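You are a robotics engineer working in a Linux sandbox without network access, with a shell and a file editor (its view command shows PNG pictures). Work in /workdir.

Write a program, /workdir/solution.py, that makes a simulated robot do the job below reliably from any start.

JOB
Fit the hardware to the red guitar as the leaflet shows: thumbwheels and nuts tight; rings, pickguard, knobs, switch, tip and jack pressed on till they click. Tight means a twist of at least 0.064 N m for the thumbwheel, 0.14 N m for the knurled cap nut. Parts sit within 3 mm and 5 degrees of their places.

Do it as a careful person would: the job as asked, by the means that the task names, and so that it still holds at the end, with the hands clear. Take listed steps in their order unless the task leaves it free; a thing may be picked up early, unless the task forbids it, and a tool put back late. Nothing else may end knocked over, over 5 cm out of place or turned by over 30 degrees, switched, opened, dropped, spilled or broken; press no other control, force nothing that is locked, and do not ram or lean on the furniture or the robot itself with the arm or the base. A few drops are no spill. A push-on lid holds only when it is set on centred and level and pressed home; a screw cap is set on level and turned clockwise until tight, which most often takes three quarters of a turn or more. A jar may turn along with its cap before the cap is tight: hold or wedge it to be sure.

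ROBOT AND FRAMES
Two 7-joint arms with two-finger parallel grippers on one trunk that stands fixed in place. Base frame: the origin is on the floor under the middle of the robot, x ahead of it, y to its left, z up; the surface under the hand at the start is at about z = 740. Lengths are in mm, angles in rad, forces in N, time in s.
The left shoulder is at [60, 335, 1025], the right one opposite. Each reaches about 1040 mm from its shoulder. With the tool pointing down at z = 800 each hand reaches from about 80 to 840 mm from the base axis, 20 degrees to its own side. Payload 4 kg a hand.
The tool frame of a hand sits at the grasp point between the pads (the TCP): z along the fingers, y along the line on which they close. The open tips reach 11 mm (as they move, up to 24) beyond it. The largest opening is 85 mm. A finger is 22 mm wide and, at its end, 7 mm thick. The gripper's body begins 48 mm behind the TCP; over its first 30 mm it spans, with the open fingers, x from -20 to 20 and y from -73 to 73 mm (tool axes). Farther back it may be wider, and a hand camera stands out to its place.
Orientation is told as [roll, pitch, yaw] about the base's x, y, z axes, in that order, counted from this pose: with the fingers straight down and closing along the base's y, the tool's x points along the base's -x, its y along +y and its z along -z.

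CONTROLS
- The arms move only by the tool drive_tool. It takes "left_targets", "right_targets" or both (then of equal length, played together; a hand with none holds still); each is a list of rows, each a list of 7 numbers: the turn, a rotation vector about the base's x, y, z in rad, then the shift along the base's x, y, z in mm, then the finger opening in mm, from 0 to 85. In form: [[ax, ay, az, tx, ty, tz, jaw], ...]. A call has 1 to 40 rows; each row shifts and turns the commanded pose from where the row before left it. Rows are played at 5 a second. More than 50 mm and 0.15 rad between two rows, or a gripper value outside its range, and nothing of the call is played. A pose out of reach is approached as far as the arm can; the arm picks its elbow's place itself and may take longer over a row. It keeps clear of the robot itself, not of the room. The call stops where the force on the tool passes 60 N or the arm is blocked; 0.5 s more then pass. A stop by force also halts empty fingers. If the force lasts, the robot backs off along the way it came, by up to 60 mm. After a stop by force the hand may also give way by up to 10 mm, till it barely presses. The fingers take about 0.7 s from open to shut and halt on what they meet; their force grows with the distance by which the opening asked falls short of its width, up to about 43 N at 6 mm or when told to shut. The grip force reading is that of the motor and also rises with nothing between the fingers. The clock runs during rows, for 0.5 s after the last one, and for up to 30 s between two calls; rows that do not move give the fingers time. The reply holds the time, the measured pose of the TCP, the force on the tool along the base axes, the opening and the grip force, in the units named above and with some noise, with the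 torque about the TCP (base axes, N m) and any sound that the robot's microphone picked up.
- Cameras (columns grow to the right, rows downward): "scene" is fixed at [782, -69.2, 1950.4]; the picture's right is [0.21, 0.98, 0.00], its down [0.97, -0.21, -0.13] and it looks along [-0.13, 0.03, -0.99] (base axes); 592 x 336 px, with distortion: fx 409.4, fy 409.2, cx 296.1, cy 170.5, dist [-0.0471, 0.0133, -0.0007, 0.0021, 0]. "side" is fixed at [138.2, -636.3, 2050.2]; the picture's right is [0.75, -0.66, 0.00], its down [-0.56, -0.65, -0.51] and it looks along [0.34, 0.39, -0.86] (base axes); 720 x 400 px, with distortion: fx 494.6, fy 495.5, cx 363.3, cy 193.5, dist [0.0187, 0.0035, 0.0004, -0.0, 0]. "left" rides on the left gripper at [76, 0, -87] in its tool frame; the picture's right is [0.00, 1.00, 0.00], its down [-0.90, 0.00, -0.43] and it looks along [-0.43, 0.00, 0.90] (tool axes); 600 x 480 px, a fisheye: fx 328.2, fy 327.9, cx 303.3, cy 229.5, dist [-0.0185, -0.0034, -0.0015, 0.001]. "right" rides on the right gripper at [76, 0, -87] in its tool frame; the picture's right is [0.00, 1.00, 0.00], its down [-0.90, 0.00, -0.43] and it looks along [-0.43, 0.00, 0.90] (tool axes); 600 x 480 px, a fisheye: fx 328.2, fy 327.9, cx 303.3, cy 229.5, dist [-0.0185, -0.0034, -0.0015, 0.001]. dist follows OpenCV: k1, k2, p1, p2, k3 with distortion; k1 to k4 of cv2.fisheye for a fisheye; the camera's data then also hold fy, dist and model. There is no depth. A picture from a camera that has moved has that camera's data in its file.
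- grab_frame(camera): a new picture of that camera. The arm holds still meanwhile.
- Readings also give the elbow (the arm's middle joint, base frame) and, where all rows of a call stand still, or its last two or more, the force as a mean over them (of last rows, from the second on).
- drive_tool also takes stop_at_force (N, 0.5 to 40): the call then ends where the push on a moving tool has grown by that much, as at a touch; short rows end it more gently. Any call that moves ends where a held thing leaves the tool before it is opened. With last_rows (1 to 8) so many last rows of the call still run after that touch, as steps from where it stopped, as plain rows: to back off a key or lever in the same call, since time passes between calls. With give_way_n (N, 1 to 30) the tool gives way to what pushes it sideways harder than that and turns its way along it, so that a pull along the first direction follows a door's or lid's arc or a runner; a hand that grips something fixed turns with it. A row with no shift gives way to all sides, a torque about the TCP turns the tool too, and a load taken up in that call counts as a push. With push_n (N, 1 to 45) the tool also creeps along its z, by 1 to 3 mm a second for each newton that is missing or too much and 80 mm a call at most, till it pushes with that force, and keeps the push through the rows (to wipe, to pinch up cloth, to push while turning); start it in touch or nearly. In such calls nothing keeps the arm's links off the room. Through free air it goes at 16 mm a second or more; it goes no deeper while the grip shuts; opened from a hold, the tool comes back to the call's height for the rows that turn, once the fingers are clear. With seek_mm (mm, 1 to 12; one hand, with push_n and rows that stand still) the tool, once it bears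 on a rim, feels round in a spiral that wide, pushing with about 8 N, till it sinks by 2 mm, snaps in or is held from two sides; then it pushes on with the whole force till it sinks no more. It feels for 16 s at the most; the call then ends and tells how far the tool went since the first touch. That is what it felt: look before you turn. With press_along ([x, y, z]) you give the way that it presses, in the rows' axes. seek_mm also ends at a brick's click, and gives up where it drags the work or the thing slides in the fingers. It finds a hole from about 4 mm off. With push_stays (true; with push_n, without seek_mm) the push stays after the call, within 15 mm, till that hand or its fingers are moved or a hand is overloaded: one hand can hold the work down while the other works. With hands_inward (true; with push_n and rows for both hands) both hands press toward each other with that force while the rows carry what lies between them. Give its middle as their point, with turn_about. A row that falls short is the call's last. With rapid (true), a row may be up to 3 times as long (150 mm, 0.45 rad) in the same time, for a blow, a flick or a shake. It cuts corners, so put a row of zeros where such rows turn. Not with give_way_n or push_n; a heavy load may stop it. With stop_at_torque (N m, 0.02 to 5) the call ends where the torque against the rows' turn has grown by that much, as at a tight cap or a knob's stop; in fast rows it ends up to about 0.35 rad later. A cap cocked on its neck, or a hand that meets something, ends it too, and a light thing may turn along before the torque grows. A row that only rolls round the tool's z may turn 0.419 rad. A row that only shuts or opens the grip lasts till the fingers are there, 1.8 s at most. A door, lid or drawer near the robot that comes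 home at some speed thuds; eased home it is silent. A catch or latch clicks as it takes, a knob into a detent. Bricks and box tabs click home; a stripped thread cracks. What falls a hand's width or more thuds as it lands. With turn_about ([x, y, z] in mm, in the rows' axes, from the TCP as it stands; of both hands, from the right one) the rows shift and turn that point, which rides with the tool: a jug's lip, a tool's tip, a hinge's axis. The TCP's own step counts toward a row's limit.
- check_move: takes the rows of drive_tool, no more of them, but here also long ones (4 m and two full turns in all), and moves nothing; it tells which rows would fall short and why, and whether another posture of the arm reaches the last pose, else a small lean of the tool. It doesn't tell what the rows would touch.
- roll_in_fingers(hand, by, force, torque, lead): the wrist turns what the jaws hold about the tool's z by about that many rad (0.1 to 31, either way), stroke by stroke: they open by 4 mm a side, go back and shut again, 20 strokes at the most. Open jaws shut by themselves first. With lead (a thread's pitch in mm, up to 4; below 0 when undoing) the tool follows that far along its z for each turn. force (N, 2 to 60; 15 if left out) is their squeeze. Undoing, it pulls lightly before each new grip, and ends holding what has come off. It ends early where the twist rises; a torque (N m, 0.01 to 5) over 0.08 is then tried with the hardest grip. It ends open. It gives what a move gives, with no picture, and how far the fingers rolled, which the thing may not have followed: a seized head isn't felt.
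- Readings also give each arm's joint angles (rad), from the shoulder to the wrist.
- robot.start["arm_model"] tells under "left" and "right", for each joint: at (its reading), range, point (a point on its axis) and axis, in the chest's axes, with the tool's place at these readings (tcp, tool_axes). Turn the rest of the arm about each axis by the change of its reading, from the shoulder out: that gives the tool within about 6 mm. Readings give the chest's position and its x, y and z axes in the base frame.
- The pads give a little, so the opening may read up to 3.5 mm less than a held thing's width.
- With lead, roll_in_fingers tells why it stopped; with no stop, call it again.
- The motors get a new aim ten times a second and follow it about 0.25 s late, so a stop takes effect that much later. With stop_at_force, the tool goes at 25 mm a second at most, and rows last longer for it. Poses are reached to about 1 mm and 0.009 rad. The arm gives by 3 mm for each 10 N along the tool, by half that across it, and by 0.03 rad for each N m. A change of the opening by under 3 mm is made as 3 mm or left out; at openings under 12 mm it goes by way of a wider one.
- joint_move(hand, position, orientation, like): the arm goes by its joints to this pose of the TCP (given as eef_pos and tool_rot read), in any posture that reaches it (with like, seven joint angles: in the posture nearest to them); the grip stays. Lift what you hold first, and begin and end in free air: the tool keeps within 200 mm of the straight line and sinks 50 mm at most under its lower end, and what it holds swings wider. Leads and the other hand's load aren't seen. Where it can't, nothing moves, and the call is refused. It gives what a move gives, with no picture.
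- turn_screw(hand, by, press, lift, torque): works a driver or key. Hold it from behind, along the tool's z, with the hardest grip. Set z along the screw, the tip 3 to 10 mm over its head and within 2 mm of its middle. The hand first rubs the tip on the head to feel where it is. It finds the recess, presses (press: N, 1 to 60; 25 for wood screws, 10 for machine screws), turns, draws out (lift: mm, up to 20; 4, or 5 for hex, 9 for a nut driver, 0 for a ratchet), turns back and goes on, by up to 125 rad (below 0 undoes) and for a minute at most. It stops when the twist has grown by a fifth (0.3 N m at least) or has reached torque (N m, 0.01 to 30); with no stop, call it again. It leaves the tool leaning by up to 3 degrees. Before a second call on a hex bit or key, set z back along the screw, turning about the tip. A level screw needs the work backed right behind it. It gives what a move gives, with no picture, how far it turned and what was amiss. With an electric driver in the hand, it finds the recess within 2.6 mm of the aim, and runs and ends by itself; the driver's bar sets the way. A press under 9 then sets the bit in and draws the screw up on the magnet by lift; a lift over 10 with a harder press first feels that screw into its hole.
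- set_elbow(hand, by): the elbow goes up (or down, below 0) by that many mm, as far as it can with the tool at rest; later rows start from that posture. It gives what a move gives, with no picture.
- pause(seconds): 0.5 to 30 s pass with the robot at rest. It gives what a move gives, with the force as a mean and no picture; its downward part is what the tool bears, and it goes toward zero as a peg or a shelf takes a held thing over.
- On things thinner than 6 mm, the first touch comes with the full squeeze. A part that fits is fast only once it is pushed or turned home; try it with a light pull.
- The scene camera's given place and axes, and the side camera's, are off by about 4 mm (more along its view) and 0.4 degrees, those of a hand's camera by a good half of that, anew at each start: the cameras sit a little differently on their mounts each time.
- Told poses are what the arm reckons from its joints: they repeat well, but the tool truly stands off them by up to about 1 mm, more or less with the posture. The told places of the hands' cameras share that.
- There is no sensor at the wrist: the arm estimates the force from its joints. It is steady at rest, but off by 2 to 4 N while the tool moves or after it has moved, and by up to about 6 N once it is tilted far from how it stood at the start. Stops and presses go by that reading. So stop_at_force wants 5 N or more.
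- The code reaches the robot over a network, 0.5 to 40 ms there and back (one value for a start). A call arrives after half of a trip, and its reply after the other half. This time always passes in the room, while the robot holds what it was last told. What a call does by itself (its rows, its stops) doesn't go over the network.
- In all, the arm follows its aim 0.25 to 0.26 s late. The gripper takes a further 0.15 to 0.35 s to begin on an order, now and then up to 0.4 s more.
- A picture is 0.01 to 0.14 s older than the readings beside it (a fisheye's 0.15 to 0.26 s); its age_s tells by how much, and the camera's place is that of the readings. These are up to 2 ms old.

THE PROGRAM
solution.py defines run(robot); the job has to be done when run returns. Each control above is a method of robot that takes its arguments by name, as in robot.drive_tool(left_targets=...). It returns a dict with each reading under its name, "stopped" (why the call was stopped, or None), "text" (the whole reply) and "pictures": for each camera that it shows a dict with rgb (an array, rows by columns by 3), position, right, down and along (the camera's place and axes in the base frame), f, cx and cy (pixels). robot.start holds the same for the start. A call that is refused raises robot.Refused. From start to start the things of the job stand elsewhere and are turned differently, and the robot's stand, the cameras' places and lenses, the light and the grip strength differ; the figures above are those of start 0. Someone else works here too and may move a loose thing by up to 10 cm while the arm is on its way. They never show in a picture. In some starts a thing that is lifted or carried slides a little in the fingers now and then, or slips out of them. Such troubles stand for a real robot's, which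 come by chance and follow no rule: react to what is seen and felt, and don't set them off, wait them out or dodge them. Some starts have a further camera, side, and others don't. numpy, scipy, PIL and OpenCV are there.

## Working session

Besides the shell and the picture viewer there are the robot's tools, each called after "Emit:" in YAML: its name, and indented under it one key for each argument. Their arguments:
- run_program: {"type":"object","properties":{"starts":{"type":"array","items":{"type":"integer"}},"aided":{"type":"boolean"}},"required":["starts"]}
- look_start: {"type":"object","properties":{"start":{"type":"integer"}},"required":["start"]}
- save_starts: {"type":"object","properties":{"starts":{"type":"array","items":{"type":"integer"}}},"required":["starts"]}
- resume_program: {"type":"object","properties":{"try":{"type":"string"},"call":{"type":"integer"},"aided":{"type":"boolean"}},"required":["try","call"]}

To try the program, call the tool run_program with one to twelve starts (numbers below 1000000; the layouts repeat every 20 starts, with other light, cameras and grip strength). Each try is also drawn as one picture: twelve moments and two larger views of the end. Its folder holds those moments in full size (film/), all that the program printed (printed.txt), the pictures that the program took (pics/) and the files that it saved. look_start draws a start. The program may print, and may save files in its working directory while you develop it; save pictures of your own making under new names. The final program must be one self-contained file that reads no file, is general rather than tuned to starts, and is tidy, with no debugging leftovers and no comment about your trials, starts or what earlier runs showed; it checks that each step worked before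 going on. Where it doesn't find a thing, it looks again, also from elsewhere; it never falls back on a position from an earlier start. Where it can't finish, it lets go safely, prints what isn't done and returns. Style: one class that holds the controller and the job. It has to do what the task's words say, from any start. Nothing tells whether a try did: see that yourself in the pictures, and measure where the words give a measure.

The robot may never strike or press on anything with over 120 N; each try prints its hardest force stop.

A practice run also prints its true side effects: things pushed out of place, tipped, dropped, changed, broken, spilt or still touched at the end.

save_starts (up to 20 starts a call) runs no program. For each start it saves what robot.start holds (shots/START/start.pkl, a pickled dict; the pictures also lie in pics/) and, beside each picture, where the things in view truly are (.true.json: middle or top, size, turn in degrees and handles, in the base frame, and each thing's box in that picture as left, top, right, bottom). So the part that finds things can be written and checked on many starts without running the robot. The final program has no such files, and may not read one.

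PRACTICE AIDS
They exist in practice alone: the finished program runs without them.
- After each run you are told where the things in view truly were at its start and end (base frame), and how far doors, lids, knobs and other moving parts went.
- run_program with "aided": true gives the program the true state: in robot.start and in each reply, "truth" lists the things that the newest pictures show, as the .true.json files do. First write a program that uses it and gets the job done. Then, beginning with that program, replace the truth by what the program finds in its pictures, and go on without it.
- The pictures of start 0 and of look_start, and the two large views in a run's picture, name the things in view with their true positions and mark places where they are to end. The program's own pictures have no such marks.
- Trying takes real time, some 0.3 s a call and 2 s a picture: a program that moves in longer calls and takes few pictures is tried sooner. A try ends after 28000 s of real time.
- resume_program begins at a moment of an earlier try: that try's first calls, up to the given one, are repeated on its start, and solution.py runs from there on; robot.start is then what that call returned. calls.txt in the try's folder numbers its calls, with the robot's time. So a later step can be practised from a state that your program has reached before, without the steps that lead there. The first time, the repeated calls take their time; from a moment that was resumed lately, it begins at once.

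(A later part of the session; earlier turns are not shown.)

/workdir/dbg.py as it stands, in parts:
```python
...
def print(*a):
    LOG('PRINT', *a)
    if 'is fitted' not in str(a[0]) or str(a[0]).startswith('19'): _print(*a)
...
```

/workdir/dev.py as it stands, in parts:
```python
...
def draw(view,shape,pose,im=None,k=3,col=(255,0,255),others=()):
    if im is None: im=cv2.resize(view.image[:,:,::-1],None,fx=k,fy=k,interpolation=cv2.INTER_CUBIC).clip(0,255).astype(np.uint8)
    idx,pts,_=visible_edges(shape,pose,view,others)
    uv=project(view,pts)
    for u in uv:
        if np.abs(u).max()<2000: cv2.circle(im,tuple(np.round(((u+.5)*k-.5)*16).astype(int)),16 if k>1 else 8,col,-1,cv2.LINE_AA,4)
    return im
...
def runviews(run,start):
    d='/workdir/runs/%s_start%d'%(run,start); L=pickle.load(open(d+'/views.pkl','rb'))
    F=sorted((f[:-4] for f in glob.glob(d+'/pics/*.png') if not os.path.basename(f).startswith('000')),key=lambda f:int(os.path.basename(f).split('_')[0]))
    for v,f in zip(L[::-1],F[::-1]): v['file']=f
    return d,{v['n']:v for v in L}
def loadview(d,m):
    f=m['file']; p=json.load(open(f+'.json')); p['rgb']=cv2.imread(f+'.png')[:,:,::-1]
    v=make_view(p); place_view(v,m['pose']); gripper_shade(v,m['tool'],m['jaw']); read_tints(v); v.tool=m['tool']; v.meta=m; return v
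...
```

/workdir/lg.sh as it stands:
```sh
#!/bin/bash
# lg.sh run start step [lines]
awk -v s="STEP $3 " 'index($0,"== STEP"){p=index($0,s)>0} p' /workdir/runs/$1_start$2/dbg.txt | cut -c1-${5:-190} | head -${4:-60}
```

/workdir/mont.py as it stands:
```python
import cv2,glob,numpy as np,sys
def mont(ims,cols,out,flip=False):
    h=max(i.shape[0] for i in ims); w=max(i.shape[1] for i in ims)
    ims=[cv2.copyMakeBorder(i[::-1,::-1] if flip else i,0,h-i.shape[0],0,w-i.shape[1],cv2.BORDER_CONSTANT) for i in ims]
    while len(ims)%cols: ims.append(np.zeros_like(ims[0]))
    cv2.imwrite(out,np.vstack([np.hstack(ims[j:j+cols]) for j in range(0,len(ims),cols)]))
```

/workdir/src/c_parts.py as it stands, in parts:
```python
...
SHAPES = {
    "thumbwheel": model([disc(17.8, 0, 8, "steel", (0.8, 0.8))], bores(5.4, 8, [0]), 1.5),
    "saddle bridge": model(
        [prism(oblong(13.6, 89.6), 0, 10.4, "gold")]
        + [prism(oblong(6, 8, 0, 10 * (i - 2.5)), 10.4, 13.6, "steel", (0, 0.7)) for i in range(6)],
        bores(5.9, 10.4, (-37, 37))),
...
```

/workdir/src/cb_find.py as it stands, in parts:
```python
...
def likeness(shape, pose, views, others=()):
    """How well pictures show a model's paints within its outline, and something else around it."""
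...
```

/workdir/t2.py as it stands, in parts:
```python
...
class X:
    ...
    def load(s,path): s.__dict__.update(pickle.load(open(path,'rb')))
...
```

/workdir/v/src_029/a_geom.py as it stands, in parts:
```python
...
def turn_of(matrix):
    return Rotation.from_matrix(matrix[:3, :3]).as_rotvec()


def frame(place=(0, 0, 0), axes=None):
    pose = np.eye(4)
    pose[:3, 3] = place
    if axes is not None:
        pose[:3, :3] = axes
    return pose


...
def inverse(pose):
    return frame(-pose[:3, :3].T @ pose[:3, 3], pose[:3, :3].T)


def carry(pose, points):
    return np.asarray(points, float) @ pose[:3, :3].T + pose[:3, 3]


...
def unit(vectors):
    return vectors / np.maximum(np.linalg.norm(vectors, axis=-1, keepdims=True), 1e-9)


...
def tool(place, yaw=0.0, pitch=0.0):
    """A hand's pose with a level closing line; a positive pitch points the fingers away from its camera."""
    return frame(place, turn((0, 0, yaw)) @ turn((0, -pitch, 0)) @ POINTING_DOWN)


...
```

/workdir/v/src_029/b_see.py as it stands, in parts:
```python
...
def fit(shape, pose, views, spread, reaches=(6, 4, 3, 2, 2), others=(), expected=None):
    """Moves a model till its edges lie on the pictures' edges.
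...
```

```bash
cd /workdir && cat src/b_see.py; cat r5.py dev.py
```

```text
# Pictures

def project(view, points):
    x, y, z = carry(view.into, points).T
    k = view.dist
    if view.fisheye:
        off = np.hypot(x, y)
        angle = np.arctan2(off, z)
        scale = angle * np.polyval([k[3], k[2], k[1], k[0], 1], angle ** 2) / np.maximum(off, 1e-9)
        flat = np.c_[x * scale, y * scale]
    else:
        x, y = x / np.maximum(z, 1), y / np.maximum(z, 1)
        off = np.minimum(x * x + y * y, 1.5)
        scale = np.polyval([k[4], k[1], k[0], 1], off)
        flat = np.c_[x * scale + 2 * k[2] * x * y + k[3] * (off + 2 * x * x),
                     y * scale + 2 * k[3] * x * y + k[2] * (off + 2 * y * y)]
    return flat * view.focal + view.centre


def rays_of(view, pixels):
    """Directions in the base frame of a hand camera's pixels."""
    flat = (np.asarray(pixels, float) - view.centre) / view.focal
    off = np.maximum(np.linalg.norm(flat, axis=1), 1e-9)
    angle, k = off, view.dist
    for _ in range(5):
        angle = off / np.polyval([k[3], k[2], k[1], k[0], 1], angle ** 2)
    return np.c_[flat * (np.sin(angle) / off)[:, None], np.cos(angle)] @ view.pose[:3, :3].T


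def on_height(view, pixels, z):
    rays, eye = rays_of(view, pixels), view.pose[:3, 3]
    return eye + rays * ((z - eye[2]) / np.minimum(rays[:, 2], -1e-3))[:, None]


def sample(image, pixels, smooth=True):
    """An image's values at an array of pixels; nought outside it."""
    flat = np.clip(pixels, -1e4, 1e4).astype(np.float32).reshape(-1, 2)
    padded = np.vstack([flat, np.zeros((-len(flat) % 256 or 256, 2), np.float32)]).reshape(-1, 256, 2)
    values = cv2.remap(image, padded, None, cv2.INTER_LINEAR if smooth else cv2.INTER_NEAREST)
    return values.reshape(-1, *image.shape[2:])[:len(flat)].reshape(*pixels.shape[:-1], *image.shape[2:])


def make_view(picture, correction=None):
    pose = frame(picture["position"], Rotation.from_matrix(
        np.array([picture["right"], picture["down"], picture["along"]]).T).as_matrix())
    view = SimpleNamespace(
        told=pose, image=cv2.GaussianBlur(picture["rgb"].astype(np.float32), (0, 0), 0.6),
        fisheye=picture.get("model") == "fisheye", dist=np.r_[picture.get("dist", ()), np.zeros(5)],
        focal=np.array([picture["f"], picture.get("fy", picture["f"])]),
        centre=np.array([picture["cx"], picture["cy"]]), clear=np.ones(picture["rgb"].shape[:2], np.uint8))
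    place_view(view, pose if correction is None else pose @ correction)
    return view


def place_view(view, pose):
    view.pose, view.into = pose, inverse(pose)


def visible_edges(shape, pose, view, others=()):
    """The numbers and places of a model's edge points that a view can show, and which lie on a contour."""
    eye = carry(inverse(pose), view.pose[:3, 3])
    rows = shape.edges
    to_eye = eye - rows[:, :3]
    first, second = np.sum(rows[:, 6:9] * to_eye, 1), np.sum(rows[:, 9:12] * to_eye, 1)
    contour = (first > 0) != (second > 0)
    index = np.flatnonzero(contour | ((first > 0) & (rows[:, 12] > 0)))
    far = np.linalg.norm(to_eye[index], axis=1)
    rays = -to_eye[index] / far[:, None]
    free = cast(shape.solids, eye, rays)[0] > far - 0.7
    for other, at in others:
        into = inverse(at) @ pose
        free &= cast(other.solids, carry(into, eye), rays @ into[:3, :3].T)[0] > far - 0.7
    index = index[free]
    rows, contour = rows[index], contour[index]
    shares = np.where(contour[:, None], np.abs(np.c_[second[index], first[index]]), 1)
    bulge = unit(shares[:, :1] * rows[:, 6:9] + shares[:, 1:] * rows[:, 9:12]) - rows[:, 6:9] - rows[:, 9:12]
    return index, carry(pose, rows[:, :3] + rows[:, 13:] * bulge), contour


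def seek_edges(shape, pose, view, reach, others=()):
    """Looks across each visible model edge, up to reach pixels, for the picture's edge."""
    index, points, contour = visible_edges(shape, pose, view, others)
    pixels = project(view, points)
    moves = np.stack([project(view, points + 0.1 * axis) - pixels for axis in np.eye(3)], -1) / 0.1
    way = np.einsum("nij,nj->ni", moves, shape.edges[index, 3:6] @ pose[:3, :3].T)
    across = unit(way)[:, ::-1] * (1, -1)
    outward = np.einsum("nij,nj->ni", moves, (shape.edges[index, 6:9] + shape.edges[index, 9:12]) @ pose[:3, :3].T)
    across *= np.where(np.sum(across * outward, 1) < 0, 1, -1)[:, None]
    steps = np.arange(-reach - 1.5, reach + 1.6, 0.5)
    lines = pixels[:, None] + across[:, None] * steps[:, None]
    keep = sample(view.clear, pixels, False) > 0
    colours = sample(view.image, lines[keep])
    change = np.linalg.norm(colours[:, 4:] - colours[:, :-4], axis=2)
    clear = sample(view.clear, lines[keep], False)
    before, here, after = change[:, :-2], change[:, 1:-1], change[:, 2:]
    peak = (here >= before) & (here > after) & (here > 7) & (clear[:, 3:-3] > 0)
    merit = peak * here / (here + 25)
    outside = np.maximum.accumulate(peak * np.clip(here / 20 - 0.5, 0, 1), axis=1)
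    merit[:, 1:] *= 1 - 0.6 * outside[:, :-1] * contour[keep, None]
    merit *= np.exp(-0.7 * (steps[3:-3] / reach) ** 2)
    rows, best = np.arange(len(merit)), merit.argmax(1)
    before, here, after = before[rows, best], here[rows, best], after[rows, best]
    offset = steps[3:-3][best] + 0.25 * np.clip((before - after) / np.minimum(before - 2 * here + after, -1e-6), -1, 1)
    mark = np.all(shape.edges[index, 6:9] == shape.edges[index, 9:12], 1)
    trust = np.where(mark & (reach > 3) & bool(shape.marks), 0.05, 1)
    return SimpleNamespace(
        index=index[keep], contour=contour[keep], points=points[keep], pixels=pixels[keep], across=across[keep],
        slope=np.einsum("ni,nij->nj", across[keep], moves[keep]), offset=offset,
        found=peak[rows, best] * here ** 2 / (here ** 2 + 22 ** 2),
        mark=mark[keep], worth=(np.where(contour | (shape.edges[index, 13] == 0), 1, 0.25) * trust)[keep])


def fit(shape, pose, views, spread, reaches=(6, 4, 3, 2, 2), others=(), expected=None):
    """Moves a model till its edges lie on the pictures' edges.

    spread says how far the pose may lie from the expected one: three turns and three shifts along the
    base's axes, or their 6 x 6 covariance. Returns the pose and the share of the edges that were found."""
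    expected = pose if expected is None else expected
    spread = np.asarray(spread, float)
    firmness = np.linalg.inv(spread) if spread.ndim == 2 else np.diag(spread ** -2.0)
    share = 0.0
    for reach in reaches:
        sought = [seek_edges(shape, pose, view, reach, others) for view in views]
        points, slope, offset, found, worth = (np.concatenate([getattr(edges, name) for edges in sought])
                                               for name in ("points", "slope", "offset", "found", "worth"))
        if len(points) < 8:
            return pose, 0.0
        middle = carry(pose, shape.middle)
        rate = np.c_[np.cross(points - middle, slope), slope]
        astray = np.r_[turn_of(pose @ inverse(expected)), middle - carry(expected, shape.middle)]
        step = np.zeros(6)
        for width in (reach, reach / 2, reach / 3, reach / 3):
            trust = 0.5 * found * worth / (1 + ((offset - rate @ step) / width) ** 2) ** 2
            step = np.linalg.solve(rate.T @ (rate * trust[:, None]) + firmness,
                                   rate.T @ (trust * offset) - firmness @ astray)
        pose = frame(middle + step[3:], turn(step[:3])) @ frame(-middle) @ pose
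        share = float(np.average(found * np.exp(-0.5 * ((offset - rate @ step) / 0.8) ** 2), weights=worth))
    return pose, share
from dev import *
import collections
R=pickle.load(open('v/loadres0.pkl','rb'))+pickle.load(open('v/loadres1.pkl','rb'))
def decide(q,k,apart):
    sh=SHAPES[q['name']]; ends=np.vstack([(0,0,0),sh.middle]); C=q['C']
    m=[s*(a+.1)*(b+.2) for p,s,a,b in C]
    rays=lambda p: unit(carry(p,ends)-q['eye'])
    far=length(carry(C[0][0],sh.middle)-q['eye'])
    for i in range(1,len(C)):
        m[i]*=(far*np.linalg.norm(rays(C[i][0])-rays(C[0][0]),axis=1).max()>apart)/k
    i=int(np.argmax(m)); p=C[i][0]
    d=lambda a,b: np.linalg.norm(carry(a,ends)-carry(b,ends),axis=1).max()
    return i,d(p,q['G']),d(p,q['true']),C[i][1],m[i]*k/max(m[0],1e-6),p
for k in (1.1,1.2,1.4):
  for apart in (1.2,1.6,2.2):
    fp=[];fn=collections.Counter();N=0
    for q in R:
        i,sl,er,sh,ra,p=decide(q,k,apart)
        if q['off']==(0,0,0):
            if sl>2 or sh<.2: fp.append(q)
        else:
            N+=1
            if sl<2 and sh>.2: fn[q['off']]+=1
    print(k,apart,'alarms',len(fp),'missed',dict(fn),'of',N)
for q in sorted(R,key=lambda q:(q['s'],q['n'])):
    i,sl,er,sh,ra,p=decide(q,1.2,1.6)
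    if q['off']==(0,0,0) and (sl>1.5 or sh<.25): print(q['s'],q['n'],q['name'],q['fitting'],i,'%.1f sh %.2f ratio %.2f'%(sl,sh,ra),np.round((p-q['G'])[:3,3],1),np.round(np.degrees(turn_of(p@inverse(q['G'])))))
print(collections.Counter((q['name'],q['off']) for q in R if q['off']!=(0,0,0) and decide(q,1.2,1.6)[1]<2 and decide(q,1.2,1.6)[3]>.2))
import pickle,glob,os
for f in sorted(glob.glob('/workdir/src/[a-f]*.py')): exec(compile(open(f).read(),f,'exec'))
from mont import mont
def draw(view,shape,pose,im=None,k=3,col=(255,0,255),others=()):
    if im is None: im=cv2.resize(view.image[:,:,::-1],None,fx=k,fy=k,interpolation=cv2.INTER_CUBIC).clip(0,255).astype(np.uint8)
    idx,pts,_=visible_edges(shape,pose,view,others)
    uv=project(view,pts)
    for u in uv:
        if np.abs(u).max()<2000: cv2.circle(im,tuple(np.round(((u+.5)*k-.5)*16).astype(int)),16 if k>1 else 8,col,-1,cv2.LINE_AA,4)
    return im
def crop(view,shape,pose,n=300,pad=1.25,others=(),dots=True):
    c=carry(pose,shape.middle); u=project(view,c[None])[0]; r=pad*shape.radius*330/length(c-view.pose[:3,3]); k=n/(2*r)
    M=np.array([[k,0,n/2-k*u[0]],[0,k,n/2-k*u[1]]])
    im=cv2.warpAffine(view.image[:,:,::-1],M,(n,n),flags=cv2.INTER_CUBIC).clip(0,255).astype(np.uint8)
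    if dots:
        f=seek_edges(shape,pose,view,2,others)
        for p in f.pixels@M[:,:2].T+M[:,2]: cv2.circle(im,tuple(np.round(p*16).astype(int)),16,(255,0,255),-1,cv2.LINE_AA,4)
    return im
def cornermask(v):
    y,x=np.mgrid[:480,:600]; v.clear[np.hypot(x-v.centre[0],y-v.centre[1])>325]=0; v.clear[:3]=0; v.clear[-3:]=0; v.clear[:,:3]=0; v.clear[:,-3:]=0
def viewof(p):
    v=make_view(p); place_view(v,p['pose']); gripper_shade(v,p["tool"],p["jaw"]); read_tints(v); v.tag=p['tag']; v.cam=p['cam']; return v
def survey(s):
    L,T=pickle.load(open('/workdir/v/survey%d.pkl'%s,'rb')); return [viewof(p) for p in L],T
import json
def runviews(run,start):
    d='/workdir/runs/%s_start%d'%(run,start); L=pickle.load(open(d+'/views.pkl','rb'))
    F=sorted((f[:-4] for f in glob.glob(d+'/pics/*.png') if not os.path.basename(f).startswith('000')),key=lambda f:int(os.path.basename(f).split('_')[0]))
    for v,f in zip(L[::-1],F[::-1]): v['file']=f
    return d,{v['n']:v for v in L}
def loadview(d,m):
    f=m['file']; p=json.load(open(f+'.json')); p['rgb']=cv2.imread(f+'.png')[:,:,::-1]
    v=make_view(p); place_view(v,m['pose']); gripper_shade(v,m['tool'],m['jaw']); read_tints(v); v.tool=m['tool']; v.meta=m; return v
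def loadjob(d,call):
    J=GuitarJob(SimpleNamespace(start={})); vars(J).update(pickle.load(open(d+'/static.pkl','rb'))); vars(J).update(pickle.load(open(d+'/state%d.pkl'%call,'rb'))); return J
```

```bash
cd /workdir && cat r3.py r4.py | head -70; ./lg.sh 029 107 7 40; cat src/c_parts.py | sed -n 1,140p
```

```text
from dev import *
import re,sys
cv2.setNumThreads(1)
S=[]
for d in sorted(glob.glob('runs/02[23]_start*')):
    run,s=d[5:8],int(d.split('start')[1])
    d,V=runviews(run,s); L=open(d+'/dbg.txt').read().split('\n'); cnt={}; first=True
    for i,l in enumerate(L):
        if ' width ' in l: first=True
        m=re.match(r'(\d+) \d+ +load slid (\S+) (\S+) \[(.*?)\] \[(.*?)\]',l)
        if not m: continue
        n=int(m[1]); name,held=V[n]['load']; dt=np.array(m[4].split(),float); dr=np.radians(np.array(m[5].split(),float))
        fitting='guitar' in L[i+1] or 'PRINT' in L[i+1]
        if not first: continue
        first=False
        cnt[name,fitting]=cnt.get((name,fitting),0)+1
        if cnt[name,fitting]>4: continue
        g=frame(held[:3,3]-dt,turn(-dr)@held[:3,:3])
        S.append(dict(s=s,n=n,name=name,fitting=fitting,gripped=g,held=held,slid=float(m[2]),meta=V[n],d=d))
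pickle.dump(S,open('v/loads.pkl','wb')); print(len(S))
from dev import *
import sys
cv2.setNumThreads(1)
S=pickle.load(open('v/loads.pkl','rb')); k=int(sys.argv[1]); out=[]
for j,q in enumerate(S[k::2]):
    v=loadview(q['d'],q['meta']); sh=SHAPES[q['name']]; rnd=KINDS[q['name']].grips[0].across is None
    for off in ((0,0,0),(0,0,-5),(0,0,-9),(-3,0,-3))[:4 if j%3==0 else 1]:
        G=frame(off)@q['gripped']
        g=v.tool@G; sp=(0.03,0.03,0.001 if rnd else 0.03,1,1,0.5)
        C=[fit(sh,g,[v],sp,(5,4,3,2,2),expected=g)]
        for x,z in ((-6,-5),(-3,-2),(0,4),(0,8),(3,2),(6,5)): C.append(fit(sh,v.tool@frame((x,0,z))@G,[v],(0.1,0.1,sp[2],2,2,2)))
        out.append(dict(s=q['s'],n=q['n'],name=q['name'],fitting=q['fitting'],off=off,G=G,true=q['gripped'],eye=carry(inverse(v.tool),v.pose[:3,3]),C=[(inverse(v.tool)@p,s,*likeness(sh,p,[v])) for p,s in C]))
pickle.dump(out,open('v/loadres%d.pkl'%k,'wb'))
311 1049 == STEP 7 covered pickup cpu 27.18
316 1062  inspect covered pickup [498.9 567.6 760.6] y59 t8 s0.57 -> covered pickup [498.5 567.6 759.9] y59 t8 s0.31 [4.2 6.8 7.5 8.5 6.9] ['cover t172 y-46 0.14']
316 1062  pick left pitch -0.00 cost 0.25 open 51.60 to [514.1 622.9 740.0] q3 0.57
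322 1074    width 38.00 held [1.7 -0.0 32.3]
327 1081    load slid 0.38 0.62 [0.1 -0.1 -0.3] [0.2 0.2 0.1]
330 1087    set down covered pickup [514.1 622.1 755.1] y150 t0 s1.00
336 1099  inspect covered pickup [514.1 622.1 755.1] y150 t0 s1.00 -> covered pickup [514.5 622.8 755.1] y150 t0 s0.43 [4.8 7.1 8.5 8.9 10.5] ['cover t179 y-134 0.20']
336 1099  pick left pitch -0.00 cost 0.01 open 51.60 to seat q3 0.52
341 1108    width 38.00 held [0.0 -0.0 44.1]
346 1115    load slid 9.84 0.45 [-9.8 0.2 -1.1] [-0.4 -0.5 -0.1]
346 1115 PRINT The covered pickup: it has slid in the fingers
350 1121    load slid 0.80 0.40 [0.8 -0.1 -0.2] [0.1 0.8 -0.1]
353 1127    set down covered pickup [542.8 619.0 755.1] y60 t0 s1.00
359 1137  inspect covered pickup [542.8 619.0 755.1] y60 t0 s1.00 -> covered pickup [543.1 618.7 755.1] y60 t0 s0.38 [4.3 6.9 8.6 8.7 11.3] ['cover t180 y-78 0.17']
359 1137  pick left pitch 0.00 cost 0.01 open 51.60 to seat q3 0.53
364 1147    width 38.00 held [0.4 -0.0 43.6]
369 1154    load slid 10.10 0.45 [-10.0 -0.0 -1.0] [-0.0 -0.6 0.1]
369 1154 PRINT The covered pickup: it has slid in the fingers
373 1161    load slid 0.94 0.40 [0.3 -0.2 -0.9] [0.2 -0.1 -0.0]
376 1167    set down covered pickup [543.7 617.7 755.1] y61 t0 s1.00
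382 1176  inspect covered pickup [543.7 617.7 755.1] y61 t0 s1.00 -> covered pickup [543.7 617.6 755.1] y61 t0 s0.35 [4.0 6.8 8.4 8.7 6.1] ['cover t179 y142 0.15']
382 1176  pick left pitch 0.00 cost 0.01 open 51.60 to seat q3 0.53
387 1187    width 38.00 held [-0.2 -0.0 43.7]
392 1194    load slid 10.16 0.44 [-10.1 -0.2 -1.2] [0.3 -0.8 0.2]
392 1194 PRINT The covered pickup: it has slid in the fingers
396 1200    load slid 0.49 0.39 [0.4 -0.2 -0.1] [0.4 0.8 -0.0]
399 1206    set down covered pickup [542.6 618.6 755.1] y60 t0 s1.00
405 1216  inspect covered pickup [542.6 618.6 755.1] y60 t0 s1.00 -> covered pickup [542.6 618.2 755.1] y60 t0 s0.36 [4.3 6.9 8.7 8.6 13.1] ['cover t179 y93 0.17']
405 1216  pick left pitch -15.00 cost 0.43 open 51.60 to [534.1 622.9 740.0] q3 0.54
411 1228    width 38.00 held [-5.6 -0.0 31.6]
416 1232    load slid 0.56 0.65 [0.5 -0.0 -0.3] [0.1 0.1 -0.2]
419 1239    set down covered pickup [535.1 623.7 755.1] y45 t0 s1.00
425 1248  inspect covered pickup [535.1 623.7 755.1] y45 t0 s1.00 -> covered pickup [535.5 623.2 755.1] y45 t0 s0.34 [4.2 7.3 8.1 8.6 14.5] ['cover t180 y-38 0.16']
425 1248  pick left pitch 0.00 cost 0.01 open 51.60 to seat q3 0.56
430 1260    width 38.00 held [-0.4 0.0 44.2]
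435 1267    load slid 1.06 0.59 [1.0 0.0 -0.4] [-0.2 0.2 0.1]
435 1267    guitar 0.59 [-0.0 -1.0 0.3]
437 1268    load slid 9.59 0.44 [-9.5 0.2 -0.8] [-0.5 -0.8 0.1]
437 1268 PRINT The covered pickup: it has slid in the fingers
441 1274    load slid 1.43 0.38 [1.4 -0.1 0.0] [0.1 1.1 0.0]


# The things of the job. A part's frame stands in the middle of its underside. The guitar's lies on its top,
# with x toward the tail and y toward the long horn.

TABLE = 740.0
BOARD = 8.0
BODY = 44.0
HOLLOW = 18.0


def disc(diameter, low, high, paint, bevel=(0, 0), x=0.0, y=0.0):
    return prism(circle(diameter, x, y, 24 if diameter > 8 else 12), low, high, paint, bevel)


def dot(diameter, z, paint, x=0.0, y=0.0, facing=1):
    return circle(diameter, x, y, 12), z, facing, paint


def pickup_model(wide, paint, rows):
    return model([prism(oblong(wide - 0.4, 69.5, radii=1.5), 0, 30, paint, (1.2, 1.2))],
                 [dot(4.8, 30.2, "steel", x, 10.2 * (i - 2.5)) for x in rows for i in range(6)], 2.5)


def bores(diameter, top, places):
    return [dot(diameter, z, "bore", 0, y, facing) for y in places for z, facing in ((top, 1), (0, -1))]


SHAPES = {
    "thumbwheel": model([disc(17.8, 0, 8, "steel", (0.8, 0.8))], bores(5.4, 8, [0]), 1.5),
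    "saddle bridge": model(
        [prism(oblong(13.6, 89.6), 0, 10.4, "gold")]
        + [prism(oblong(6, 8, 0, 10 * (i - 2.5)), 10.4, 13.6, "steel", (0, 0.7)) for i in range(6)],
        bores(5.9, 10.4, (-37, 37))),
    "tailpiece bar": model(
        [prism(oblong(18.8, 105.6), 0, 12, "gold"), prism(oblong(17, 57, radii=1.5), 12, 16.5, "gold", (0, 1.5))],
        bores(7.1, 12, (-41, 41))),
    "cap nut": model([disc(20.8, 0, 14, "gold", (0.5, 1.2))], [dot(6.5, 0, "bore", facing=-1)], 1.5),
    "twin-coil pickup": pickup_model(38, "black", (-9, 9)),
    "slim pickup": pickup_model(18, "cream", (0,)),
    "covered pickup": pickup_model(38, "gold", (-9, 9)),
    "pickup ring": model(
        [prism(oblong(47, 90, radii=1), 0, 7.5, "cream", hole=oblong(39.4, 71.5))],
        [dot(3.9, 7.5, "gold", x, y) for x in (-18.2, 18.2) for y in (-40.7, 40.7)], 2.5),
    "pickguard": model(
        [prism(rounded([(-51.2, 17), (-59.2, -11.8), (-41.2, -32.6), (30, -32.6), (56.1, -6), (56.2, 17)],
                       (2, 5, 12, 15, 5, 2)), 9, 11.5, "cream")] + [disc(14, 0, 9, "cream", x=x) for x in (-36.5, 36.5)],
        [dot(6, 11.5, "gold", x) for x in (-36.5, 36.5)], 2.5),
    "control plate": model(
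        [prism(oblong(149.4, 31.6, radii=(15.7, 15.7, 7.4, 7.4)), 14, 17, "gold")]
        + [disc(d, low, high, paint, x=x) for x in (-50, 0, 50)
           for d, low, high, paint in ((23, 0, 14, "mirror"), (12.3, 17, 20, "steel"), (6, 20, 32.5, "steel"))],
        spacing=2.5),
    "control knob": model([disc(21.6, 0, 17, "black", (0.5, 1.5))],
                          [dot(14, 17.3, "gold"), dot(6.5, 0, "bore", facing=-1)], 1.5),
    "jack": model([disc(18.4, 0, 16, "mirror"), disc(29.8, 16, 18.3, "gold"), disc(16.8, 18.3, 27.4, "gold")],
                  [dot(5.8, 27.4, "bore")], 1.5),
    "switch": model([disc(20.4, 0, 16, "mirror"), disc(33.9, 16, 19, "cream"), disc(15.6, 19, 28, "gold"),
                     disc(4, 28, 39, "steel", (0, 0.7))], spacing=1.5),
    "switch tip": model([disc(12.6, 0, 20, "orange", (0.3, 3.5))], [dot(4.6, 0, "bore", facing=-1)], 1.2),
}


def grip(width, across, low, high, x=0.0, y=0.0, above=-np.inf):
    """Faces to hold a part by: across its x (0) or y (1) or round (None), with the pads no lower than above."""
    patch = np.array([(x, y, z) for z in np.linspace(low, high, 9)])
    if across is not None:
        patch = np.vstack([patch + along * np.eye(3)[1 - across] for along in (-7, 0, 7)])
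    return SimpleNamespace(width=width, across=across, patch=patch, middle=patch.mean(0), above=above)


def kind(repeats, lies, tips, *grips):
    """repeats is the turn after which a part looks the same, lies the tilts at which it may have fallen over.

    It is fitted with the first of its grips, the fingertips as high above its underside as tips says."""
    return SimpleNamespace(repeats=repeats, lies=(0,) + lies, tips=tips, grips=grips)


ANY_WAY = (PI / 2, PI)
BY_ENDS = grip(69.5, 1, 2, 28)
TWO_FACED = "thumbwheel"  # looks the same upside down, but then slides past the thread of its post
KINDS = {
    "thumbwheel": kind(0, ANY_WAY, 1.7, grip(17.8, None, 0.5, 7.5)),
    "saddle bridge": kind(PI, ANY_WAY, 2.5, *(grip(13.6, 0, 0, 10.4, y=y) for y in (0, -27, 27))),
    "tailpiece bar": kind(PI, ANY_WAY, 2.5, *(grip(18.8, 0, 0, 12, y=y) for y in (0, -30, 30))),
    "cap nut": kind(0, ANY_WAY, 6.5, grip(20.8, None, 0.5, 13)),
    "twin-coil pickup": kind(PI, ANY_WAY, 20.5, grip(37.6, 0, 10, 29), BY_ENDS),
    "slim pickup": kind(PI, ANY_WAY, 20.5, grip(17.6, 0, 10, 29), BY_ENDS),
    "covered pickup": kind(PI, ANY_WAY, 20.5, grip(37.6, 0, 10, 29), BY_ENDS),
    "pickup ring": kind(PI, (PI,), 1.7, grip(47, 0, 0, 7.5), *(grip(3.8, 0, 0, 7.5, x=x) for x in (-21.6, 21.6))),
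    "pickguard": kind(2 * PI, (PI,), 5, grip(49.6, 1, 9, 11.5, y=-7.8)),
    "control plate": kind(2 * PI, (), 12, grip(31.6, 1, 14, 17), grip(6, None, 21, 32, above=21)),
    "control knob": kind(0, ANY_WAY, 5, grip(21.6, None, 0.5, 15.5)),
    "jack": kind(0, (1.23, 2.19, PI), 19.7, grip(16.8, None, 19, 27.4, above=19.3), grip(29.8, None, 16, 18.3)),
    "switch": kind(0, (1.17, 2.21), 20.4, grip(15.6, None, 20, 28, above=20), grip(33.9, None, 16, 19)),
    "switch tip": kind(0, ANY_WAY, 6, grip(12.6, None, 3, 17)),
}


def fitting(entry, rest, torque=0.0, click=None):
    """How a part goes on: it engages at entry and comes to rest at rest, both above its seat.

    Then it is screwed down to a torque, or pressed till it clicks; click is the opening at which the
    fingertips can press on it from above."""
    return SimpleNamespace(entry=entry, rest=rest, torque=torque, click=click)


FITS = {
    "thumbwheel": fitting(22.8, 2.8, torque=0.14),
    "saddle bridge": fitting(14.8, 0),
    "tailpiece bar": fitting(20, 0),
    "cap nut": fitting(8, 6.2, torque=0.22),
    "twin-coil pickup": fitting(18, 0),
    "slim pickup": fitting(18, 0),
    "covered pickup": fitting(18, 0),
    "pickup ring": fitting(12, 0.3, click=41),
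    "pickguard": fitting(6, 1.3, click=0),
    "control plate": fitting(14, 2),
    "control knob": fitting(10.5, 1, click=0),
    "jack": fitting(16, 1.2, click=0),
    "switch": fitting(16, 1.2, click=17),
    "switch tip": fitting(11, 1, click=0),
}
PITCH = 1.0


def step(name, x, y, z, on=None):
    """A part's seat on the guitar, or on a part that was fitted before it."""
    return SimpleNamespace(name=name, seat=level(x, y, z), on=on)


STEPS = [
    step("thumbwheel", 70, 37, 0), step("thumbwheel", 70, -37, 0),
    step("saddle bridge", 70, 0, 8),
    step("tailpiece bar", 116, 0, 0),
    step("cap nut", 116, 41, 12), step("cap nut", 116, -41, 12),
    step("covered pickup", -90, 0, -18), step("slim pickup", -35, 0, -18), step("twin-coil pickup", 20, 0, -18),
    step("pickup ring", -90, 0, 0), step("pickup ring", 20, 0, 0),
    step("pickguard", -72.5, -77, 0),
    step("control plate", 88, -111, -14),
```

```bash
cd /workdir && cat > w1.py <<'E'
from dev import *
d,V=runviews('029',107)
ims=[]
for n in (346,369,435,437):
    v=loadview(d,V[n]); name,held=V[n]['load']; sh=SHAPES[name]
    G=frame((0,0,44),held[:3,:3]); g=v.tool@G
    p0,s0=fit(sh,g,[v],(0.03,0.03,0.03,1,1,0.5),(5,4,3,2,2))
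    p1,s1=fit(sh,v.tool@frame((-10,0,43),held[:3,:3]),[v],(0.03,0.03,0.03,1,1,0.5),(3,2,2))
    print(n,(inverse(v.tool)@p0)[:3,3].round(1),round(s0,2),np.round(likeness(sh,p0,[v]),2),(inverse(v.tool)@p1)[:3,3].round(1),round(s1,2),np.round(likeness(sh,p1,[v]),2))
    if n in (346,435):
      for p in (None,p0,p1):
        im=draw(v,sh,p,k=2) if p is not None else cv2.resize(v.image[:,:,::-1],None,fx=2,fy=2).clip(0,255).astype(np.uint8)
        ims.append(im[330:830,380:830])
cv2.imwrite('v/a.png',np.vstack([np.hstack(ims[:3]),np.hstack(ims[3:])]))
E
python w1.py
```

```text
346 [ 0.4  0.1 43.7] 0.55 [0.59 0.36] [-9.9  0.1 43.2] 0.54 [0.65 0.49]
369 [ 0.1  0.1 43.6] 0.57 [0.6  0.35] [-9.9 -0.  42.9] 0.56 [0.66 0.48]
435 [ 0.7  0.1 43.6] 0.59 [0.59 0.43] [-9.6 -0.  43.3] 0.55 [0.67 0.49]
437 [ 0.7  0.1 43.7] 0.56 [0.57 0.34] [-10.    0.2  43.4] 0.53 [0.65 0.46]
```

View /workdir/v/a.png

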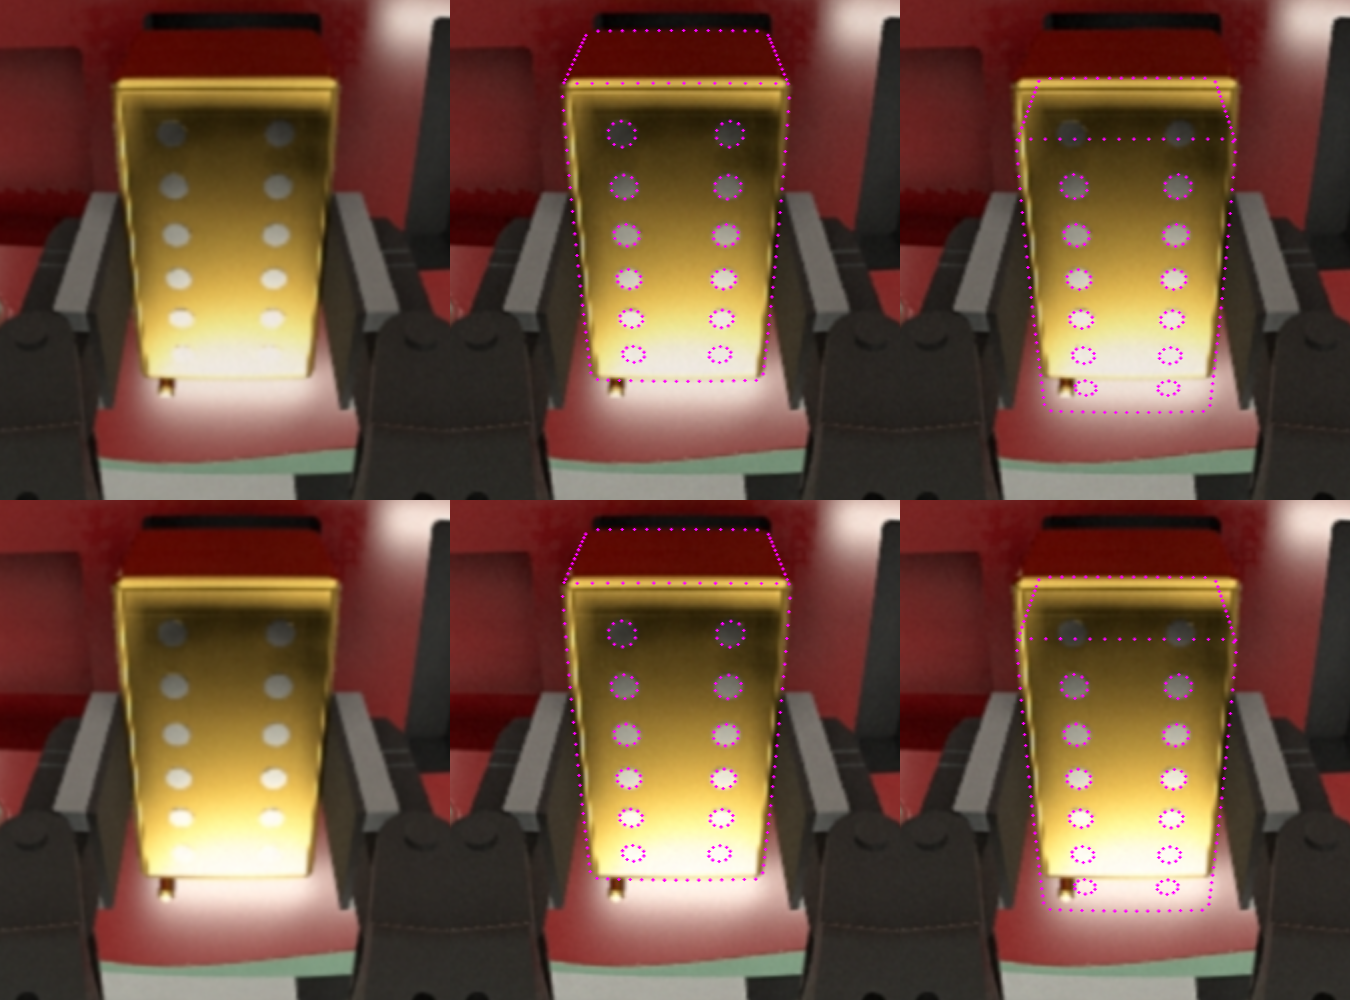

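```bash
cd /workdir && sed -i "s/runs\/02\[23\]_start\*/runs\/02[239]_start*/" r3.py && python r3.py && cat > w2.sh <<'E'
export OMP_NUM_THREADS=1 OPENBLAS_NUM_THREADS=1
python r4.py 0 & python r4.py 1; wait
E
time bash w2.sh
cat > r5.py <<'E'
from dev import *
import collections
R=pickle.load(open('v/loadres0.pkl','rb'))+pickle.load(open('v/loadres1.pkl','rb'))
def decide(q,k,apart,e):
    sh=SHAPES[q['name']]; ends=np.vstack([(0,0,0),sh.middle]); C=q['C']
    m=[s*(a+.1)*(b+.2) for p,s,a,b in C]
    rays=lambda p: unit(carry(p,ends)-q['eye'])
    for i in range(1,len(C)):
        m[i]*=(330*np.linalg.norm(rays(C[i][0])-rays(C[0][0]),axis=1).max()>apart)/k*(C[i][1]>e*C[0][1])
    i=int(np.argmax(m)); p=C[i][0]
    d=lambda a,b: np.linalg.norm(carry(a,ends)-carry(b,ends),axis=1).max()
    return i,d(p,q['G']),d(p,q['true']),C[i][1]/(k if i else 1),m[i]*k/max(m[0],1e-6),p
for k in (1.1,1.2):
  for e in (0,0.9,1.0,1.05,1.1):
    fp=[];fn=collections.Counter();N=0
    for q in R:
        i,sl,er,sh,ra,p=decide(q,k,4,e)
        if q['off']==(0,0,0):
            if sl>2 or sh<.2: fp.append(q)
        else:
            N+=1
            if sl<2 and sh>.2: fn[q['off']]+=1
    print(k,e,'alarms',len(fp),'missed',dict(fn),'of',N)
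for q in sorted(R,key=lambda q:(q['s'],q['n'])):
    i,sl,er,sh,ra,p=decide(q,1.2,4,0)
    if q['off']==(0,0,0) and (sl>2 or sh<.2): print(q['s'],q['n'],q['name'],q['fitting'],i,'%.1f sh %.2f/%.2f ratio %.2f'%(sl,q['C'][i][1],q['C'][0][1],ra),np.round((p-q['G'])[:3,3],1),np.round(np.degrees(turn_of(p@inverse(q['G'])))))
E
python r5.py
```

```text
750
1.1 0 alarms 23 missed {(0, 0, -5): 29, (-3, 0, -3): 1} of 750
1.1 0.9 alarms 22 missed {(0, 0, -5): 29, (-3, 0, -3): 1} of 750
1.1 1.0 alarms 17 missed {(0, 0, -5): 29, (-3, 0, -3): 1} of 750
1.1 1.05 alarms 17 missed {(0, 0, -5): 29, (-3, 0, -3): 1} of 750
1.1 1.1 alarms 17 missed {(0, 0, -5): 29, (-3, 0, -3): 1} of 750
1.2 0 alarms 18 missed {(0, 0, -5): 32, (-3, 0, -3): 1, (0, 0, -9): 2} of 750
1.2 0.9 alarms 18 missed {(0, 0, -5): 32, (-3, 0, -3): 1, (0, 0, -9): 2} of 750
1.2 1.0 alarms 14 missed {(0, 0, -5): 32, (-3, 0, -3): 1, (0, 0, -9): 2} of 750
1.2 1.05 alarms 14 missed {(0, 0, -5): 32, (-3, 0, -3): 1, (0, 0, -9): 2} of 750
1.2 1.1 alarms 14 missed {(0, 0, -5): 32, (-3, 0, -3): 1, (0, 0, -9): 2} of 750
21 335 twin-coil pickup False 4 4.9 sh 0.81/0.36 ratio 3.76 [ 1.3 -0.   4.7] [-0. -2.  0.]
21 438 pickguard False 5 3.0 sh 0.71/0.36 ratio 2.18 [ 0.3 -2.2 -2. ] [11. -1. -0.]
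22 190 tailpiece bar False 4 9.0 sh 0.71/0.38 ratio 2.22 [ 4.4 -1.   7.4] [ 4. -3.  2.]
27 155 saddle bridge False 3 6.3 sh 0.53/0.38 ratio 1.66 [-1.5 -0.2  6.1] [0. 4. 1.]
52 285 covered pickup True 3 5.7 sh 0.66/0.16 ratio 4.87 [-0.6  0.1  5.7] [-0. -1. -0.]
55 857 switch tip False 3 3.9 sh 0.72/0.49 ratio 1.44 [-1.9  1.9  2.8] [-2.  0. -4.]
56 395 twin-coil pickup True 0 2.5 sh 0.52/0.52 ratio 1.20 [ 2.2 -0.4  1.1] [1. 2. 0.]
57 442 covered pickup True 4 6.1 sh 0.58/0.14 ratio 4.27 [-0.4  0.4  6.1] [-1.  1. -0.]
57 491 slim pickup True 0 2.2 sh 0.70/0.70 ratio 1.20 [2.1 0.  0.4] [-0.  2. -0.]
58 291 cap nut True 2 4.1 sh 0.38/0.20 ratio 1.94 [-3.4 -0.  -2.3] [0. 0. 0.]
58 681 pickguard False 5 2.8 sh 0.42/0.26 ratio 1.60 [1.4 1.4 2. ] [-8. -1.  2.]
104 379 slim pickup False 1 10.0 sh 0.45/0.40 ratio 3.51 [-7.1  0.2 -7. ] [-1.  2.  1.]
105 394 slim pickup False 5 5.3 sh 0.56/0.31 ratio 1.84 [-3.   0.1  4.4] [ -0. -10.   0.]
107 346 covered pickup True 1 9.8 sh 0.54/0.54 ratio 1.31 [-9.8  0.2 -1.1] [-0. -0. -0.]
107 369 covered pickup True 1 10.0 sh 0.55/0.60 ratio 1.23 [-10.  -0.  -1.] [ 0. -1.  0.]
107 392 covered pickup True 1 10.2 sh 0.53/0.57 ratio 1.25 [-10.1  -0.2  -1.2] [ 0. -1.  0.]
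107 435 covered pickup True 1 9.2 sh 0.56/0.58 ratio 1.22 [-9.1 -0.  -1. ] [-0. -0.  0.]
119 150 saddle bridge False 6 7.0 sh 0.53/0.25 ratio 2.68 [2.5 0.2 6.4] [-1. -4.  0.]
real	1m3.160s
user	2m2.797s
sys	0m0.843s
```

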